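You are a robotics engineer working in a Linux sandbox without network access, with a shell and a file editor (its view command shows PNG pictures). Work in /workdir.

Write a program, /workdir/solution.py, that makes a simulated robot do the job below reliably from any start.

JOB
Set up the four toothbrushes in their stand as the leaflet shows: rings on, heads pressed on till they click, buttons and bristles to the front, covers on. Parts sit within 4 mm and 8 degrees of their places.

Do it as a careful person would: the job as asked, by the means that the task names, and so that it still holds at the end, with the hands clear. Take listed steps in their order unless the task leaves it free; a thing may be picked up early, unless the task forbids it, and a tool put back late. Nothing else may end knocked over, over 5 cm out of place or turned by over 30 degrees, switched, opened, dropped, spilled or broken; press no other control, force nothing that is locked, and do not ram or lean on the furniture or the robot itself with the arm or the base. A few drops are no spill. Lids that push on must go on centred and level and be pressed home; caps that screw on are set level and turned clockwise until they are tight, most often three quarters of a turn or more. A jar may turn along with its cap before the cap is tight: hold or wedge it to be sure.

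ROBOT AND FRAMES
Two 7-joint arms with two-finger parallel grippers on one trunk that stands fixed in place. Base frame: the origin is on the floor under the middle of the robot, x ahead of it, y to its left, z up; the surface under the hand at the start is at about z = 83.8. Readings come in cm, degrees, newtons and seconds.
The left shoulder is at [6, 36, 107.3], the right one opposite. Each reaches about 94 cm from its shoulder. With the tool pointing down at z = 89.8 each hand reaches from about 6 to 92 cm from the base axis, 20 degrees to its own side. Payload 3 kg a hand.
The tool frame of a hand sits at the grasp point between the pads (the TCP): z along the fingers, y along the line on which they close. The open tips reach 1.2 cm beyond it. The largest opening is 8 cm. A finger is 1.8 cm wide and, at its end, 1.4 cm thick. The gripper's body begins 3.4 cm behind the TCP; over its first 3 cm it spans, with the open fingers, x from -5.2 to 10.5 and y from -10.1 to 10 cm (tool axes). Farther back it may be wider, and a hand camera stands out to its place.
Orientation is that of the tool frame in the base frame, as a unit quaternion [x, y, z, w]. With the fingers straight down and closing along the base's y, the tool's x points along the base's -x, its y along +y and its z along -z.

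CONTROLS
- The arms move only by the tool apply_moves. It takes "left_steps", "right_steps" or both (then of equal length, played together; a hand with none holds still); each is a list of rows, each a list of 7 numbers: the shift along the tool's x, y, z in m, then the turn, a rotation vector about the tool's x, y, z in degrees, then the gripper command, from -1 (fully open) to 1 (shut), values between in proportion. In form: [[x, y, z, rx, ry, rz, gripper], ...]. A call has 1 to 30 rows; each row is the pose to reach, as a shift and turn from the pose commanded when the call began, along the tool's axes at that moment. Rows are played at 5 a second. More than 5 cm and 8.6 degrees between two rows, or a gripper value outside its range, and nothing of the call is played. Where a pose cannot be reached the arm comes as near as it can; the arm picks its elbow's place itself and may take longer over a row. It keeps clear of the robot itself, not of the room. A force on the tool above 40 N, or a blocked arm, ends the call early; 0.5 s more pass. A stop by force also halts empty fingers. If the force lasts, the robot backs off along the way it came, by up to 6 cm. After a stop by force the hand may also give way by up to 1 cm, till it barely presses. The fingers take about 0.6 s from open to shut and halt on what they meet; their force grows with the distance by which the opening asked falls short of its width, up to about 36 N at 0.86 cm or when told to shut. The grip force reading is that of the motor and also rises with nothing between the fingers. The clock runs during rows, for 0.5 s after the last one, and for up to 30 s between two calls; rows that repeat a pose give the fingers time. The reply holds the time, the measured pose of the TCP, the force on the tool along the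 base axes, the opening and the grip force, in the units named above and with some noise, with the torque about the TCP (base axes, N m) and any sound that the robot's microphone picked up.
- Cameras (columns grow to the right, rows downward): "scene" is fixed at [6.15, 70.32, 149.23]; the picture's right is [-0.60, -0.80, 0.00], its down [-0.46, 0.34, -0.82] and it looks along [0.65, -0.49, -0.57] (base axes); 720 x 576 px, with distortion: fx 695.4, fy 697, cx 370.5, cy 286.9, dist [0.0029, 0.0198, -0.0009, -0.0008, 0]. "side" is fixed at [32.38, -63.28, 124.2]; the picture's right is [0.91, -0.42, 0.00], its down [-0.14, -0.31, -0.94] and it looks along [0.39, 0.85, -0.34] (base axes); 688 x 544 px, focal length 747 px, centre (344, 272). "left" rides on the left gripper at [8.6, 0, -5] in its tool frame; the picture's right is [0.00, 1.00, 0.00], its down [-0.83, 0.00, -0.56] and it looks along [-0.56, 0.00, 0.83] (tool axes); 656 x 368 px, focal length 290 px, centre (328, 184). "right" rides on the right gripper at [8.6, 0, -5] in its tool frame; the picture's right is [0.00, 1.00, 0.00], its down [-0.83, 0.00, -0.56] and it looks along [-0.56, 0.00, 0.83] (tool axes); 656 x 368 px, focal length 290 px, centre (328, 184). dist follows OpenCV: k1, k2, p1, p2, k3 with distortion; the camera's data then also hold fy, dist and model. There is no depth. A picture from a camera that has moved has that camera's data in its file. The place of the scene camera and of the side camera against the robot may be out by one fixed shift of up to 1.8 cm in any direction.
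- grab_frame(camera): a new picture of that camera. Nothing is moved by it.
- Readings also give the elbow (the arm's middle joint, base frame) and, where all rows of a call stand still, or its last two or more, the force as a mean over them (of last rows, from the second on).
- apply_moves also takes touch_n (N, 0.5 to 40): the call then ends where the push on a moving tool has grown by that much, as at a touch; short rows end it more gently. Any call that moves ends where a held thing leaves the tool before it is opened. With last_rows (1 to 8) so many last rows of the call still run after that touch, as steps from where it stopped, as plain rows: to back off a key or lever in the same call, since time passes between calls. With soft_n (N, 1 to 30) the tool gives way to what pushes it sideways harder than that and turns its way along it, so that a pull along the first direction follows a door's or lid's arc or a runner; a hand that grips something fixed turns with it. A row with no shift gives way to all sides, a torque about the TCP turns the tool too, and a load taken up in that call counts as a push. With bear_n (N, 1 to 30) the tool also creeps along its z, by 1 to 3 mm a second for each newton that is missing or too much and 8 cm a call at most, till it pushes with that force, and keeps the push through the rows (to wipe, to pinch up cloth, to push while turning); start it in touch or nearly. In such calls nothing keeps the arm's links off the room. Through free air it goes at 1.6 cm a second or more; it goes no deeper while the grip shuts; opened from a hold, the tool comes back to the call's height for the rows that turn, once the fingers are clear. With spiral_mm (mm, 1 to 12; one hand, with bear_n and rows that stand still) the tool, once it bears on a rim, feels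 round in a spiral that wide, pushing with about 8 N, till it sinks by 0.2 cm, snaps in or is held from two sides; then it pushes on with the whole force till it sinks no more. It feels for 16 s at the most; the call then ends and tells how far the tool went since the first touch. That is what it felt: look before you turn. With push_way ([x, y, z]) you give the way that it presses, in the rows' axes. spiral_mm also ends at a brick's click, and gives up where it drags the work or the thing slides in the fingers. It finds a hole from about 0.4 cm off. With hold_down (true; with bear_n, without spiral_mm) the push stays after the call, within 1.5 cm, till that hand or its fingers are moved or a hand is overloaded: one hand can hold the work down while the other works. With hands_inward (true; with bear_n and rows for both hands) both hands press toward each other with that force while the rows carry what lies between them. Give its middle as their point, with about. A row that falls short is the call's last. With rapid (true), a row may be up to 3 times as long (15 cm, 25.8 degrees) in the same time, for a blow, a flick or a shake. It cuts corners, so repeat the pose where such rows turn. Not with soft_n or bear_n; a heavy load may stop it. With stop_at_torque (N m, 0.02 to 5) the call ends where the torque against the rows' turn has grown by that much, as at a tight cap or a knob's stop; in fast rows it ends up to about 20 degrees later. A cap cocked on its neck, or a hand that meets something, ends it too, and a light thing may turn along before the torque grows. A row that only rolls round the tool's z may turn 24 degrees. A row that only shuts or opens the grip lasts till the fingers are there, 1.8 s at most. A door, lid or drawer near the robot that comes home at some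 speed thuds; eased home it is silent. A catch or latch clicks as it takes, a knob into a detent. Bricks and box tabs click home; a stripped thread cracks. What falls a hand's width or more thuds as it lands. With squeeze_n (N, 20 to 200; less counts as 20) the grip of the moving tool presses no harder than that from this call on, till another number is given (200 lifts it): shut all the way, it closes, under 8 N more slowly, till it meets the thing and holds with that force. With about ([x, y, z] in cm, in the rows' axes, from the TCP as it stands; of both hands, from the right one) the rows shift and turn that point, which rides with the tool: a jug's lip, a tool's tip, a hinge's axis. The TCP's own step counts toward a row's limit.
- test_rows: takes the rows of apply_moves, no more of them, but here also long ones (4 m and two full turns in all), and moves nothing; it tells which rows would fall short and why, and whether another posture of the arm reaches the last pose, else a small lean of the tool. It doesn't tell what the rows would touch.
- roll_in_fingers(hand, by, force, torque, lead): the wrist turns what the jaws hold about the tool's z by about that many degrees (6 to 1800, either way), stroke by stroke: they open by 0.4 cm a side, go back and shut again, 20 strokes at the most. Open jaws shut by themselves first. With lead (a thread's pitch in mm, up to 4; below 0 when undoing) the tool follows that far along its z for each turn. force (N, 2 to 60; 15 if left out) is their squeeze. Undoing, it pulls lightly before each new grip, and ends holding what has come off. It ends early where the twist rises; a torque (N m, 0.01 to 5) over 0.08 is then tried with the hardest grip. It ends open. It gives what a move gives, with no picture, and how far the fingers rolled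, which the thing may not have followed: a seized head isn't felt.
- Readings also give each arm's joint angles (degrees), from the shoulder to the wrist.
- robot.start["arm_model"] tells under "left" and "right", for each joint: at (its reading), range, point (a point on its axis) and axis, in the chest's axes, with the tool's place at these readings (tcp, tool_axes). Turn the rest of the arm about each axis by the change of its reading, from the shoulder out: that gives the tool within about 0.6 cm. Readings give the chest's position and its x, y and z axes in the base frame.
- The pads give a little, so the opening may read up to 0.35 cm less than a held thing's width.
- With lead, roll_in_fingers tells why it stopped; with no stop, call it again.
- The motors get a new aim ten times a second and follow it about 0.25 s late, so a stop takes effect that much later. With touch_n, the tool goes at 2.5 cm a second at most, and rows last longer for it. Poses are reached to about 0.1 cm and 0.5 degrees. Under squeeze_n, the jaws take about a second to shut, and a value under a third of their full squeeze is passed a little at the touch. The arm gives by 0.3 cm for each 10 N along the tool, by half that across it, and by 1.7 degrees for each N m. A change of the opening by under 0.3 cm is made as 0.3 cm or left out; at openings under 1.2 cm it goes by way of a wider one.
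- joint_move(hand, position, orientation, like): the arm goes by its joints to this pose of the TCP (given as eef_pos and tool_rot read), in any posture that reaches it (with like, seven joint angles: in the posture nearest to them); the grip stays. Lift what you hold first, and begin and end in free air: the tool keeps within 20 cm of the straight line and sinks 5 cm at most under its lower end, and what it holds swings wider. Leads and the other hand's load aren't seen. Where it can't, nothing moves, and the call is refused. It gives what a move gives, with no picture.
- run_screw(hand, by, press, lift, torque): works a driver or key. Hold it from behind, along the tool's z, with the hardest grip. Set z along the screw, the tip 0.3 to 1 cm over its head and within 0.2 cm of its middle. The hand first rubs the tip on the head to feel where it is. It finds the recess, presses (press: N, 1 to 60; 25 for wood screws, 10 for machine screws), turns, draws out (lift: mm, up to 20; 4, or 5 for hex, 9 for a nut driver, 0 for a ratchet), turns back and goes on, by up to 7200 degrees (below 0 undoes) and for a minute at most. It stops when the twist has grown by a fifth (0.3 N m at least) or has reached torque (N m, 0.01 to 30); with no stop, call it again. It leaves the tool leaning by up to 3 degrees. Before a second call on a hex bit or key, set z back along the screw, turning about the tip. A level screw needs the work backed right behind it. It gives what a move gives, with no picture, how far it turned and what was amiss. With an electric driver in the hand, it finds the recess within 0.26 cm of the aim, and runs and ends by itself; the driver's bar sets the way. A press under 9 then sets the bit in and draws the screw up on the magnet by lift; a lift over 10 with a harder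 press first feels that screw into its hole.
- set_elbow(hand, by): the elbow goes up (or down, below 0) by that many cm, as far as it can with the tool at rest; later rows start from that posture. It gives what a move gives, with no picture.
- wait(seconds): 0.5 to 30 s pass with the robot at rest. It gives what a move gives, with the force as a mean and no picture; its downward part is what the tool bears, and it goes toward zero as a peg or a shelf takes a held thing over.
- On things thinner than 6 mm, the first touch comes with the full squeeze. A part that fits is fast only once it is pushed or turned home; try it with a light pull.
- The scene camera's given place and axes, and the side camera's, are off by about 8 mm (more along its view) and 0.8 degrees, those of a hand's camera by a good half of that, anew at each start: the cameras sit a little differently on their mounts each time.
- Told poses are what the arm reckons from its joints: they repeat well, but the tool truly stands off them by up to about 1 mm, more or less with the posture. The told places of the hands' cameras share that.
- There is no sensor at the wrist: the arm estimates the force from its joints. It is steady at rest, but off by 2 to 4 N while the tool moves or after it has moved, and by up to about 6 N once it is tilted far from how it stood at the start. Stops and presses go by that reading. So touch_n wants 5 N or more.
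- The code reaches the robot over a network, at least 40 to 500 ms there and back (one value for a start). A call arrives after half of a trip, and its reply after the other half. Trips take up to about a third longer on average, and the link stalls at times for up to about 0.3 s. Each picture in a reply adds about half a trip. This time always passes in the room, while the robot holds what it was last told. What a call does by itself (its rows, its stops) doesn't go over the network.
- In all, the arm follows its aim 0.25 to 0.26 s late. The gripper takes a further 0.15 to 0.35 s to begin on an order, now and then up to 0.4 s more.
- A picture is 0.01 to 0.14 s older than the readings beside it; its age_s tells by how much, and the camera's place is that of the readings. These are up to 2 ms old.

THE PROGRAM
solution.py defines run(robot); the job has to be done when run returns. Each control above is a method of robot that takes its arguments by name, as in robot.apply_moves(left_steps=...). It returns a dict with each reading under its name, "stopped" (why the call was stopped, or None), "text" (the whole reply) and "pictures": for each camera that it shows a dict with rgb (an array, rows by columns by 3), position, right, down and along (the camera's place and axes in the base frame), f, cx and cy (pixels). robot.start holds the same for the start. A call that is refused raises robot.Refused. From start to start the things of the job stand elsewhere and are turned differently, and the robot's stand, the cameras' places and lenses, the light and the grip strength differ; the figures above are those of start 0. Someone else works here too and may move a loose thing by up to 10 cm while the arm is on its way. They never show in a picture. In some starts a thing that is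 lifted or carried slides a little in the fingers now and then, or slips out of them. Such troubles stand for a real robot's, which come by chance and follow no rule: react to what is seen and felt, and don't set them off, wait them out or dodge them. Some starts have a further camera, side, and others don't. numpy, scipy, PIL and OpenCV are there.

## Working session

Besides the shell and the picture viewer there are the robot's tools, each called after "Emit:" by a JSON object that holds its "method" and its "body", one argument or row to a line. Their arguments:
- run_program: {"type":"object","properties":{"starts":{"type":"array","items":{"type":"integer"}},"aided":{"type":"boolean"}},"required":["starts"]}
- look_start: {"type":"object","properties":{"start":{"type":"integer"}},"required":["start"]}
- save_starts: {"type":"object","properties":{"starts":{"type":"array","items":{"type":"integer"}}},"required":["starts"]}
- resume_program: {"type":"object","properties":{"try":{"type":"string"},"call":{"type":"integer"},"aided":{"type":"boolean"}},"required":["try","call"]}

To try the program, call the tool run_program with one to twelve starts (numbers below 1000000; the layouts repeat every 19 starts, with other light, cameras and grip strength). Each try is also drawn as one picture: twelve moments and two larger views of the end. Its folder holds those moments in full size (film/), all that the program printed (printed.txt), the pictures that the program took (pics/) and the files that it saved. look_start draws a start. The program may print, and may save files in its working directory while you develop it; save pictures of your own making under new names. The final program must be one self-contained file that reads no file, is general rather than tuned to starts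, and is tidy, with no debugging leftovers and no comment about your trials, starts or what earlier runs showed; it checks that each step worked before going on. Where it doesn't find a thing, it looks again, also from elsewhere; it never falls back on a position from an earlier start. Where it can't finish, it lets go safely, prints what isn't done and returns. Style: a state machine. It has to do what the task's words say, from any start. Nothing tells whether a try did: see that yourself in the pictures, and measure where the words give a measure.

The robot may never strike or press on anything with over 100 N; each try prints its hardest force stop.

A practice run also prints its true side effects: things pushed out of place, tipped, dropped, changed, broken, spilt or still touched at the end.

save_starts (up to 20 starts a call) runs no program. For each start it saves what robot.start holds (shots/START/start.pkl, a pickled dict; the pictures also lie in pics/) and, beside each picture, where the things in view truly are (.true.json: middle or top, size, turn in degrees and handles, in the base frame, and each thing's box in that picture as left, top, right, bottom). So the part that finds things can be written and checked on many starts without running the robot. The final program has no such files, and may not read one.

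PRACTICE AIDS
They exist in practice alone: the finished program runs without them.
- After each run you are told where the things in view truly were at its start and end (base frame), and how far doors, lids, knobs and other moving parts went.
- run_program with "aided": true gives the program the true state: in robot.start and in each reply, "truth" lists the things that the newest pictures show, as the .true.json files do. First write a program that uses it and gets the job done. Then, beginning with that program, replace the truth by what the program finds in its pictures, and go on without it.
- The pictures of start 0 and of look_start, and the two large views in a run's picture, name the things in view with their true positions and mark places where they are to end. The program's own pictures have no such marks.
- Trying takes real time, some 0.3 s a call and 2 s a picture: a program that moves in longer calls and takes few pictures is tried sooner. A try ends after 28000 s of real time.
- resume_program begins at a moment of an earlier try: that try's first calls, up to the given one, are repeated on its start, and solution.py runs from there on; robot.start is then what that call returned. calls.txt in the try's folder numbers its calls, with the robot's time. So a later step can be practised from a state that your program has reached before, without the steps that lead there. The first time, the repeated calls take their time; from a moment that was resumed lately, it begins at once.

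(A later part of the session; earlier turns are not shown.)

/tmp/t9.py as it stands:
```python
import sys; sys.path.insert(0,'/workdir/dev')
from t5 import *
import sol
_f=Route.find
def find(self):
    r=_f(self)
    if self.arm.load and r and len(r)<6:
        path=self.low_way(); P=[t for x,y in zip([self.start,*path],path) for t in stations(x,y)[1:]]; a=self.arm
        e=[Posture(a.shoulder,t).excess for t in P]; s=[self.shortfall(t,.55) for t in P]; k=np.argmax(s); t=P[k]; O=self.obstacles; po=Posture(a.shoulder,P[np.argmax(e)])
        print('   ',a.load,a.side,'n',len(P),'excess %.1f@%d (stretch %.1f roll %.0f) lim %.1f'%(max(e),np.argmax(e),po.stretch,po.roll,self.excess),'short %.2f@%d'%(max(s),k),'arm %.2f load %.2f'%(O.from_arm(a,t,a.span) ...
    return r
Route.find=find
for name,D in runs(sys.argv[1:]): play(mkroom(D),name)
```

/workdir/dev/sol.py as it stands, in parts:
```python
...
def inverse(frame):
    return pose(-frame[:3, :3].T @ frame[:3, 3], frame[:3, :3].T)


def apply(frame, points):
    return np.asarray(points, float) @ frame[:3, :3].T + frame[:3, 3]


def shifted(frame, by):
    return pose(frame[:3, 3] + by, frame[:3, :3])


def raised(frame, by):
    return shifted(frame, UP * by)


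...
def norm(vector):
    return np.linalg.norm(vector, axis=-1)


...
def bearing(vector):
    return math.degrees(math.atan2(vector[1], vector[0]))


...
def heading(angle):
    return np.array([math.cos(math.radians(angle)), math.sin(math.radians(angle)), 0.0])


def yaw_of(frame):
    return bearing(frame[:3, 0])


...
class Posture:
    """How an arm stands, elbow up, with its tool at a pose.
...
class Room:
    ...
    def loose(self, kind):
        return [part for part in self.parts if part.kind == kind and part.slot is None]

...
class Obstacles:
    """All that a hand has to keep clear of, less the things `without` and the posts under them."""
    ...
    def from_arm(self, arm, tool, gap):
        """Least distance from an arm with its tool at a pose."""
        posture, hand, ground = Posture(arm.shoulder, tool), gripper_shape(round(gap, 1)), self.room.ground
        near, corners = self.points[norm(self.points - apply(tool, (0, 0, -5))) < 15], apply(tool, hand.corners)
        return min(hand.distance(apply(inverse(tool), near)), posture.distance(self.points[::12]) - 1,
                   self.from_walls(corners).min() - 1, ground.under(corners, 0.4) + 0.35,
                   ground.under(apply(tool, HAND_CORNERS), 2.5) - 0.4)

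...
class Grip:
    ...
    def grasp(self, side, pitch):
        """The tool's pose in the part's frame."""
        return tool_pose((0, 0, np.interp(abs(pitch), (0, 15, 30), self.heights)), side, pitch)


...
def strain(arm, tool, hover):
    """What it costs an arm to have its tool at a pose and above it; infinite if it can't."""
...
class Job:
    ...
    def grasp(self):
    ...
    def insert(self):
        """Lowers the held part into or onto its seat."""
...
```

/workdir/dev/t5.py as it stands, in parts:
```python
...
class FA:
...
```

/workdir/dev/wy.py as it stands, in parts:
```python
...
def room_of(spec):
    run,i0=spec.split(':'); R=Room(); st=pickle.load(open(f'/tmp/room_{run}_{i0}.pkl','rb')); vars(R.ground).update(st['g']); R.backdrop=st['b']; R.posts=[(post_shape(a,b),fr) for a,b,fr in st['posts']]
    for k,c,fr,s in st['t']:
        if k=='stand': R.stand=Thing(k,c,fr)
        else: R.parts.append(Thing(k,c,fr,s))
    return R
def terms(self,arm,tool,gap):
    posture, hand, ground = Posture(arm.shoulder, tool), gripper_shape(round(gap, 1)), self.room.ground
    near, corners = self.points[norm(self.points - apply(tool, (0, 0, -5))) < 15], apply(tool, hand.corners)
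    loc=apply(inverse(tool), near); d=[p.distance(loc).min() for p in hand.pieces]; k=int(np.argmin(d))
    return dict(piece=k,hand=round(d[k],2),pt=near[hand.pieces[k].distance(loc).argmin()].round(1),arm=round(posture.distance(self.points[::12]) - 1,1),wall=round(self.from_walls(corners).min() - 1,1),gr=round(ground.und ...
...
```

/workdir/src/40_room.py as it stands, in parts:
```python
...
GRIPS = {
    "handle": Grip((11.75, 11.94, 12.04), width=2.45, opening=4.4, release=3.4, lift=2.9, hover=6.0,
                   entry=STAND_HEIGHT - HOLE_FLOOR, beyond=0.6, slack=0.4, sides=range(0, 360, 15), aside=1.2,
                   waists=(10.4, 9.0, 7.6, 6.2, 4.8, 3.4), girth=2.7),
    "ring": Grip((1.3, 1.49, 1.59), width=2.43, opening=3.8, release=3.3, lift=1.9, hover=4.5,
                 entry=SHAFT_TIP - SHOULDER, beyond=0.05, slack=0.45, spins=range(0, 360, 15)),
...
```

```bash
cd /workdir && export OMP_NUM_THREADS=1 && cat > /tmp/c.py <<'E'
import sys; sys.path.insert(0,'/workdir/dev')
from wy import *
for f in sorted(glob.glob('/tmp/room_027*_11??.pkl')):
    run,i=f[10:-4].rsplit('_',1); R=room_of(run+':'+i); A=[FA('left'),FA('right')]; g=GRIPS['ring']
    p=min(R.loose('ring'),key=lambda p:norm(p.place-R.stand.place)); O=Obstacles(R,p); best={}
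    for a,pitch,az,off in itertools.product(A,(20,30,39,43,50,-20,-32,-45,-55),range(0,360,15),(0,.5)):
        t=shifted(p.frame@g.grasp(az,pitch),-off*heading(az+yaw_of(p.frame))); 
        if Posture(a.shoulder,t).stretch>72: continue
        r=min(O.from_arm(a,raised(t,h),3.3) for h in (0,2.5)); key=(off,strain(a,t,4.5)<np.inf)
        if r>best.get(key,(-9,))[0]: P=Posture(a.shoulder,t); best[key]=(r,pitch,round(bearing(t[:3,1])-90),round(P.bend),round(P.swivel),round(P.roll),terms(O,a,t,3.3)['piece'])
    print(run[9:],apply(inverse(R.stand.frame),p.place).round(1),' | '.join(f"{k[0]}{'' if k[1] else 'X'} %.2f p%d az%d b%d s%d r%d #%d"%v for k,v in sorted(best.items())),flush=True)
E
python3 /tmp/c.py
```

```text
19 [ 1.9 -0.4  4. ] 0X -0.61 p-32 az-207 b11 s45 r-212 #3 | 0 -0.64 p-55 az-222 b26 s110 r65 #0 | 0.5X -0.43 p50 az-27 b14 s149 r-86 #0 | 0.5 -0.66 p-55 az-222 b26 s110 r66 #3
19 [ 2.7 -1.8  4. ] 0X 0.13 p-55 az-203 b13 s156 r60 #3 | 0 -0.22 p-55 az-233 b37 s93 r63 #0 | 0.5X 0.10 p39 az-38 b17 s78 r-71 #3 | 0.5 0.09 p39 az-53 b30 s64 r-91 #3
20 [-3.4  3.7  4. ] 0X -2.70 p-55 az-163 b9 s74 r-151 #6 | 0 -2.70 p-55 az-163 b36 s70 r-90 #6 | 0.5X -2.54 p50 az17 b12 s42 r33 #6 | 0.5 -2.54 p50 az17 b37 s61 r83 #6
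22 [3.  6.6 4. ] 0X 0.14 p-55 az-202 b18 s172 r-130 #0 | 0 0.14 p-55 az-202 b52 s69 r-74 #0 | 0.5X 0.13 p-55 az-202 b19 s174 r-136 #3 | 0.5 0.13 p-55 az-202 b52 s69 r-74 #3
22 [-3.1  2.4  4. ] 0X -2.12 p-20 az22 b103 s13 r40 #6 | 0 -2.23 p-20 az-98 b81 s19 r-68 #6 | 0.5X -2.31 p50 az-8 b12 s128 r39 #6 | 0.5 -2.31 p50 az-8 b39 s61 r85 #6
22 [-5.4 -3.6  0.4] 0X -2.90 p43 az-3 b9 s79 r30 #6 | 0 -2.90 p-55 az-228 b27 s92 r80 #6 | 0.5X -2.89 p-55 az-168 b23 s97 r-84 #6 | 0.5 -2.89 p-55 az-228 b27 s91 r80 #6
22 [  1.  -11.9   0.4] 0X -0.51 p-45 az-205 b12 s129 r134 #6 | 0 -0.65 p-32 az-235 b34 s45 r100 #3 | 0.5X -0.50 p-45 az-190 b11 s180 r-180 #5 | 0.5 -0.62 p20 az-70 b47 s25 r-79 #0
23 [-3.2  0.8  4. ] 0X -2.48 p-20 az-240 b48 s17 r131 #6 | 0 -2.31 p50 az-90 b63 s57 r-104 #6 | 0.5X -2.23 p-20 az-240 b48 s17 r131 #6 | 0.5 -2.25 p30 az-255 b77 s30 r-87 #6
23 [-2.8  1.   4. ] 0X -2.13 p-55 az-172 b18 s85 r-105 #6 | 0 -2.13 p-55 az-172 b26 s89 r-85 #6 | 0.5X -1.99 p50 az8 b25 s77 r86 #6 | 0.5 -2.24 p30 az-262 b69 s31 r-83 #10
23 [ 2.9 -2.1  4. ] 0X 0.14 p-55 az-170 b19 s95 r-96 #3 | 0 0.14 p-55 az-170 b29 s95 r-74 #3 | 0.5X 0.16 p43 az10 b20 s55 r62 #0 | 0.5 0.16 p43 az10 b25 s69 r83 #0
24 [-2.7 -0.8  4. ] 0X -0.20 p-20 az15 b104 s6 r19 #6 | 0 -0.99 p-20 az30 b98 s11 r32 #6 | 0.5X -1.45 p30 az-135 b109 s21 r-133 #6 | 0.5 -0.68 p-20 az15 b102 s6 r19 #6
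24 [ 2.2 -0.9  4. ] 0X -0.38 p-32 az-167 b18 s35 r-137 #0 | 0 -0.38 p-55 az-152 b30 s96 r-71 #3 | 0.5X -0.13 p39 az13 b13 s70 r50 #3 | 0.5 -0.17 p50 az28 b27 s87 r99 #0
25 [-6.4 -7.8  0.4] 0X -2.89 p-55 az-213 b13 s98 r124 #6 | 0 -2.87 p-45 az-258 b62 s49 r90 #6 | 0.5X -2.90 p20 az-78 b73 s19 r-71 #6 | 0.5 -2.86 p39 az-78 b63 s41 r-85 #6
25 [ 2.4 -5.5  4. ] 0X -0.21 p-32 az-200 b18 s4 r-186 #0 | 0 -0.18 p-20 az-200 b37 s2 r-184 #6 | 0.5X 0.07 p39 az-20 b7 s16 r-4 #3 | 0.5 0.01 p43 az-20 b62 s43 r78 #0
26 [2.9 7.2 4. ] 0X 0.14 p-55 az-176 b18 s107 r-92 #3 | 0 0.14 p-55 az-176 b29 s84 r-83 #3 | 0.5X 0.20 p43 az4 b17 s64 r61 #3 | 0.5 0.20 p43 az4 b29 s57 r76 #3
26 [-2.3 10.   4. ] 0X -0.89 p-45 az-143 b10 s61 r-215 #6 | 0 -0.61 p-55 az-143 b68 s59 r-82 #0 | 0.5X -0.91 p50 az37 b10 s106 r-35 #7 | 0.5 -0.87 p-55 az-143 b68 s59 r-82 #10
```

```bash
cd /workdir && export OMP_NUM_THREADS=1 && cat dev/drop2.py | head -8; echo '{("ring",1):0.99,("head",2):0.99,("cover",1):0.99,("ring",3):0.5,("head",4):0.45}' > dev/drops.txt; python3 dev/build.py dev/hook.py dev/drop2.py; (nohup python3 dev/t9.py ring,cover 2 027 > /tmp/t9a 2>&1 &)
```

```text
# dev: open the fingers in mid-carry on purpose, to practise the recovery
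_PLAN = eval(open("/workdir/dev/drops.txt").read()); _SEEN = collections.Counter()
_carry = Job.carry
def _carry3(self):
    m, arm = self.move, self.move.arm
    if not fallen(m.part.frame) and not getattr(m.part, "counted", 0):
        m.part.counted = 1; _SEEN[m.part.kind] += 1
        share = _PLAN.get((m.part.kind, _SEEN[m.part.kind]))
```

Emit:
{"method": "run_program", "body": {
  "starts": [38,41],
  "aided": true
}}

```text
start 38: the program ran to its end; ended at 1659 s after 597 calls; force stops 1, the hardest at 40 N; side effects: none; picture: runs/031_start38/film.png
truly, at the start (base frame, cm): toothbrush stand middle [68.2, 21.4, 85.6], turned -124.0 degrees; teal toothbrush handle middle [74.4, 46.4, 92.0], turned -89.0 degrees; yellow marker ring middle [65.2, 52.8, 85.0], turned -89.0 degrees; blue brush cover middle [66.3, 1.3, 85.8], turned -91.0 degrees; black toothbrush handle middle [74.1, 59.6, 92.0], turned -89.0 degrees; red marker ring middle [65.5, 39.6, 85.0], turned -89.0 degrees; blue brush cover middle [66.2, -5.3, 85.8], turned -91.0 degrees; pink toothbrush handle middle [74.5, 39.8, 92.0], turned -89.0 degrees; green marker ring middle [65.1, 59.4, 85.0], turned -89.0 degrees; blue brush cover middle [65.0, -13.8, 85.8], turned 74.0 degrees; purple toothbrush handle middle [74.2, 53.0, 92.0], turned -89.0 degrees; orange marker ring middle [65.4, 46.2, 85.0], turned -89.0 degrees; blue brush cover middle [66.1, -18.5, 85.8], turned -91.0 degrees; white brush head middle [75.2, 1.2, 88.2], turned -91.0 degrees; white brush head middle [75.2, -5.5, 88.2], turned -51.0 degrees; white brush head middle [75.1, -12.0, 88.2], turned -121.0 degrees
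truly, at the end (base frame, cm): toothbrush stand middle [68.2, 21.4, 85.6], turned -124.0 degrees; teal toothbrush handle middle [72.4, 27.7, 92.1], turned -124.0 degrees; yellow marker ring middle [72.5, 27.7, 97.1], turned -110.0 degrees; blue brush cover middle [62.2, 34.6, 84.9], turned 21.0 degrees; black toothbrush handle middle [69.7, 23.5, 92.1], turned -123.0 degrees; red marker ring middle [69.7, 23.5, 97.1], turned -112.0 degrees; blue brush cover middle [69.4, 23.6, 103.8], turned -123.0 degrees; pink toothbrush handle middle [66.8, 19.4, 92.1], turned -123.0 degrees; green marker ring middle [66.9, 19.4, 97.1], turned -127.0 degrees; blue brush cover middle [63.7, 15.3, 103.8], turned 58.0 degrees; purple toothbrush handle middle [64.0, 15.2, 92.1], turned -123.0 degrees; orange marker ring middle [64.0, 15.2, 97.1], turned -118.0 degrees; blue brush cover middle [66.1, -18.5, 85.8], turned -90.0 degrees; white brush head middle [77.1, 14.6, 84.6], turned 81.0 degrees; white brush head middle [69.6, 23.6, 101.1], turned -124.0 degrees; white brush head middle [66.6, 33.4, 84.5], turned -67.0 degrees
Setback: the red ring was dropped on purpose.
Setback: the orange ring was dropped on purpose.
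Setback: the head was dropped on purpose.
Setback: the head was dropped on purpose.
Setback: the fingers met something on their way down to the head.
Setback: no head that is still needed was found within reach.
Setback: no head that is still needed was found within reach.
Setback: the cover was dropped on purpose.
Not done: the head of brush 1 from the left isn't fitted.
Not done: the head of brush 3 from the left isn't fitted.
Not done: the cover of brush 1 from the left isn't fitted.
Not done: the cover of brush 3 from the left isn't fitted.

start 41: the program ran to its end; ended at 2091 s after 751 calls; force stops 0; side effects: none; picture: runs/031_start41/film.png
truly, at the start (base frame, cm): toothbrush stand middle [72.8, 11.9, 85.6], turned -101.0 degrees; teal toothbrush handle middle [72.0, 38.1, 92.0], turned -97.0 degrees; yellow marker ring middle [63.8, 45.8, 85.0], turned -97.0 degrees; blue brush cover middle [66.0, -7.7, 85.8], turned -96.0 degrees; black toothbrush handle middle [73.6, 51.2, 92.0], turned -97.0 degrees; red marker ring middle [62.2, 32.7, 85.0], turned -97.0 degrees; blue brush cover middle [65.2, -14.2, 85.8], turned -96.0 degrees; pink toothbrush handle middle [71.1, 31.6, 92.0], turned -97.0 degrees; green marker ring middle [64.6, 52.3, 85.0], turned -97.0 degrees; blue brush cover middle [64.5, -20.8, 85.8], turned -96.0 degrees; purple toothbrush handle middle [72.8, 44.7, 92.0], turned -97.0 degrees; orange marker ring middle [61.5, 37.7, 85.0], turned 27.0 degrees; blue brush cover middle [61.9, -26.7, 85.8], turned -92.0 degrees; white brush head middle [74.8, -8.7, 88.2], turned -96.0 degrees; white brush head middle [74.1, -15.3, 88.2], turned -56.0 degrees; white brush head middle [73.4, -21.7, 88.2],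 turned -126.0 degrees
truly, at the end (base frame, cm): toothbrush stand middle [72.8, 11.9, 85.6], turned -101.0 degrees; teal toothbrush handle middle [74.2, 19.3, 92.1], turned -99.0 degrees; yellow marker ring middle [74.2, 19.3, 97.1], turned -110.0 degrees; blue brush cover middle [73.9, 19.3, 103.8], turned -100.0 degrees; black toothbrush handle middle [73.3, 14.3, 92.1], turned -100.0 degrees; red marker ring middle [73.4, 14.4, 97.1], turned -96.0 degrees; blue brush cover middle [71.9, 9.4, 103.8], turned -100.0 degrees; pink toothbrush handle middle [72.3, 9.3, 92.1], turned -100.0 degrees; green marker ring middle [72.3, 9.4, 97.1], turned -131.0 degrees; blue brush cover middle [72.9, 14.4, 103.8], turned -102.0 degrees; purple toothbrush handle middle [71.3, 4.4, 92.1], turned -100.0 degrees; orange marker ring middle [71.4, 4.4, 97.1], turned -35.0 degrees; blue brush cover middle [61.9, -26.7, 85.8], turned -92.0 degrees; white brush head middle [72.2, 9.4, 101.1], turned -101.0 degrees; white brush head middle [74.1, 19.3, 101.1], turned -99.0 degrees; white brush head middle [73.2, 14.4, 101.1], turned -101.0 degrees
Setback: the orange ring was dropped on purpose.
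Setback: the red ring was dropped on purpose.
Setback: the head was dropped on purpose.
Setback: the head was dropped on purpose.
Not found so far: head
Not found so far: head
Not found so far: head
Setback: no head that is still needed was found within reach.
Not found so far: head
Setback: no head that is still needed was found within reach.
Setback: the cover was dropped on purpose.
Not found so far: head
Not done: the head of brush 4 from the left isn't fitted.
Not done: the cover of brush 4 from the left isn't fitted.
```

```bash
cd /workdir && cat /tmp/t9a; grep -n "DROP\|take_stock\|!!\|FALLEN\|stopped\|force" runs/031_start38/dev.txt | sed 's/ \+/ /g; s/take_stock \(#[0-9]*\) missing \(\[[^]]*\]\) st.*he\[[^F]*TRUE/stock \1 \2 .. TRUE/' | cut -c1-260; echo; grep -n "DROP\|take_stock\|!!\|FALLEN" runs/031_start41/dev.txt | sed 's/ \+/ /g; s/take_stock \(#[0-9]*\) missing \(\[[^]]*\]\) st.*he\[[^F]*TRUE/stock \1 \2 .. TRUE/' | cut -c1-260
```

```text
027_start19 ri(1.9,-0.4,4.0) ri(-1.0,-10.2,4.0) ri(-3.5,-1.4,4.0) ri(1.0,0.1,4.0)
027_start20 ri(4.9,-0.4,0.4) co(-2.6,-9.2,4.7)F31
027_start21 co(5.4,-5.6,1.2)
027_start22 co(0.9,12.7,1.2)
027_start23 ri(-9.1,13.3,0.4)
027_start24 ri(-3.4,4.1,4.0) ri(-3.2,2.8,4.0) ri(-6.1,-7.0,0.4) ri(5.1,-3.1,0.4) co(3.3,15.7,2.0) co(5.4,-2.2,1.1)F47
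027_start25 ri(-5.8,-2.2,0.4) ri(-3.0,-4.3,4.0) co(1.7,-0.3,4.7)F69
027_start26 ri(5.0,-0.1,0.4)
[(('cover', 'NONE'), 6), (('cover', 'direct'), 29), (('cover', 'floor'), 2), (('cover', 'shift'), 12), (('cover', 'up'), 17), (('ring', 'NONE'), 13), (('ring', 'direct'), 50), (('ring', 'floor'), 1)]
2: stock #11 [] .. TRUE 
34: DROP red ring from [ 69.57 23.57 100.4 ]
37: take_stock #36 missing [] ri[65.1 52.9 84.7]327 ri[65. 59.5 84.6]5 ri[65.2 46.3 84.6]349 TRUE 
55: DROP orange ring from [62. 29.64 91.84]
58: take_stock #53 missing [] ri[65.1 52.9 84.7]347 ri[61.9 31.3 83.8]350 TRUE 
92: DROP head from [ 66.73 19.38 100.4 ]
95: take_stock #76 missing ['head'] he[75.2 1.2 84.6]180 he[ 75. -18.6 84.6]182 TRUE head[58.1 26.9 84.7]/88
96: take_stock #88 missing [] he[75.2 1.2 84.6]180 he[ 75.1 -18.5 84.6]180 he[60.9 29. 84.7]35F TRUE head[58.1 26.9 84.7]/88
108:== call 295 t=776 cpu=285 head at [60.92 29. 84.69] -> 2 [65.94 31.05 83.8 ] left side -180 pitch 26 FALLEN obl 0.0 to lean 0 cost 1.8
115: take_stock #103 missing [] he[75.2 1.2 84.6]180 he[ 75. -18.6 84.6]179 he[63.1 32.1 84.8]203F TRUE head[66.6 33.4 84.5]/95
128: DROP head from [59.89 10.46 97.37]
132: take_stock #119 missing [] he[63.1 32.1 84.8]204F he[ 85.8 -47.8 85.7]78F TRUE head[66.6 33.4 84.5]/95 head[ 68.7 44.6 107.2]/10 head[ 63.4 55.6 107.2]/11 head[ 66.6 33.7 107.3]/22 head[ 64.3 65.5 107.2]/11 head[ 63.4 20.7 107.1]/12 head[77.1 14.6 84.6]/9
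145:== call 396 t=1065 cpu=433 head at [63.12 32.09 84.77] -> 0 [74.89 -8.25 85.5 ] left side -45 pitch 0 FALLEN obl -45.0 to lean 94 cost 5.8
148: play t=1113.5 {'touch_n': 9} n=3 at [67.53 33.88 85.92] left [-0.04 0.09 0.74] F [-2. 0.9 -0.5] gap 5.79 heard '' row 1 (left hand): the force on the tool passed its limit at 40 N (the readings are from a
149: !! grasp Setback('the fingers met something on their way down to the head')
152: take_stock #133 missing [] he[76.6 11. 84.6]261F he[63.1 32.1 84.7]204F TRUE head[66.6 33.4 84.5]/95 head[77.1 14.6 84.6]/91
167: !! choose Setback('no head that is still needed was found within reach')
170: take_stock #146 missing [] he[76.6 11. 84.6]261F he[63.1 32.1 84.8]204F TRUE head[66.6 33.4 84.5]/95 head[77.1 14.6 84.6]/91
183: !! choose Setback('no head that is still needed was found within reach')
186: take_stock #159 missing [] he[76.5 11. 84.8]261F he[63.1 32.1 84.7]203F TRUE head[66.6 33.4 84.5]/95 head[77.1 14.6 84.6]/91
202: DROP cover from [ 69.33 23.67 105.55]
207: take_stock #173 missing [] co[62.1 34.7 83.8]94? he[76.6 11. 84.7]262F he[63.1 32.1 84.8]204F TRUE head[66.6 33.4 84.5]/95 cover[62.2 34.6 84.9]/90 head[77.1 14.6 84.6]/91

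2: stock #11 [] .. TRUE 
34: DROP orange ring from [ 71.34 4.28 100.4 ]
37: take_stock #36 missing [] ri[63.8 45.7 84.6]14 ri[62.2 32.5 84.6]5 ri[64.6 52.2 84.6]353 TRUE 
55: DROP red ring from [66. 18.56 91.09]
58: take_stock #53 missing [] ri[63.8 45.6 84.6]349 ri[65.8 19.1 83.9]348 TRUE 
93: DROP head from [ 71.34 4.4 100.4 ]
96: take_stock #76 missing [] he[ 72.6 -28.3 84.6]174 he[74.8 -8.7 84.6]175 he[ 89.6 -49.9 83.8]31 TRUE head[ 64.2 -43.6 107.1]/12 head[ 60.5 -53.3 109.4]/14 head[ 66. -1.8 107.1]/15 head[ 65.4 -17.8 107.4]/22 head[ 63.2 -33.7 107.2]/12 head[ 68.6 -22.8 107.2]
121: DROP head from [ 70.04 -10.9 85.15]
124: take_stock #93 missing ['head'] he[58.8 7. 84.7]199F TRUE head[62.3 8.2 84.5]/95
125: take_stock #105 missing ['head'] he[58.8 6.9 84.8]200F TRUE head[62.3 8.2 84.5]/95
138:== call 364 t=980 cpu=346 head at [58.83 6.92 84.83] -> 0 [65.24 4.89 84.71] left side 0 pitch 0 FALLEN obl 0.0 to lean 94 cost 0.3
145: take_stock #120 missing ['head', 'cover'] he[65.2 5.1 85. ]61F TRUE head[63.5 1.9 84.5]/95
146: take_stock #132 missing ['head'] co[65.9 -7.6 84.6]353? he[65.2 5.1 85. ]61F TRUE head[63.5 1.9 84.5]/95
147:== call 434 t=1173 cpu=451 head at [65.22 5.08 85.04] -> 0 [65.07 8. 83.8 ] right side -180 pitch 22 FALLEN obl 0.0 to lean 0 cost 1.8
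156: take_stock #146 missing ['head'] he[64.9 8. 83.9]181 co[65.9 -7.7 84.6]352? TRUE 
157: take_stock #158 missing ['head'] he[64.9 8. 83.8]180 co[65.9 -7.6 84.6]352? TRUE 
167: !! choose Setback('no head that is still needed was found within reach')
170: take_stock #173 missing ['head'] co[65.9 -7.7 84.6]352? TRUE 
171: take_stock #185 missing ['head'] co[65.9 -7.6 84.5]352? TRUE 
185: !! choose Setback('no head that is still needed was found within reach')
188: take_stock #198 missing [] co[65.9 -7.7 84.6]352? he[70.4 -7.7 87.6]354F TRUE 
207: DROP cover from [ 73.09 14.41 105.55]
212: take_stock #216 missing ['head', 'cover'] TRUE 
213: take_stock #228 missing ['head'] co[65.9 -7.6 84.6]352? TRUE 
```

```bash
cd /workdir && ls && ls src dev runs | head -150 && wc -l src/*.py
```

```text
dev
pics
runs
shots
solution.py
src
start0
view
dev:
__pycache__
at.py
at2.py
build.py
cal0.py
cal00.py
cal005.pkl
cams0.pkl
colstat.py
dims.py
drop1.py
drop2.py
drop3.py
drops.txt
drops3.txt
ed.py
fallback_030.py
fp.py
gm.py
heads.pkl
hook.py
lg.sh
lh.py
lib0.py
lib1.py
miss.py
mont.py
pix.pkl
pix.py
pr.sh
prep.pkl
prep.py
reg.py
resume.txt
rv.py
sol.py
src_ctx3
src_ctx4
src_ctx6a
src_ctx7a
src_ctx8a
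src_ctx9a
stat.py
sv.py
t1.py
t2.py
t3.py
t4.py
t5.py
t6.py
t7.py
t8.py
t9.py
truth.py
truth.txt
try_cal.py
util.py
verbose.py
wy.py
zv.py

runs:
002_start0
003_start0
005_start1
005_start12
005_start15
005_start17
005_start18
005_start2
005_start5
005_start9
006_start0
007_start0
008_start0
009_start0
010_start0
011_start0
012_start0
013_start0
014_start0
014_start1
014_start9
015_start0
015_start1
015_start9
016_start10
016_start11
016_start12
016_start18
016_start2
016_start3
016_start4
016_start5
016_start6
016_start7
016_start8
016_start9
017_start2
018_start6
019_start7
020_start13
020_start18
020_start2
020_start7
021_start14
021_start16
021_start2
021_start7
022_start0
022_start3
022_start8
023_start14
023_start15
023_start16
023_start17
024_start17
025_start16
026_start0
026_start3
027_start19
027_start20
027_start21
027_start22
027_start23
027_start24
027_start25
027_start26
028_start27
028_start28
028_start29
028_start30
028_start31
028_start32
028_start37
029_start38
029_start41
029_start43
029_start46
029_start48
030_start100
030_start101
030_start102
030_start103
030_start104
031_start38
031_start41

src:
   113 src/00_head.py
   199 src/10_shapes.py
   418 src/20_vision.py
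   326 src/25_finding.py
   187 src/30_arm.py
   578 src/40_room.py
   149 src/45_stock.py
   420 src/50_job.py
  2390 total
```

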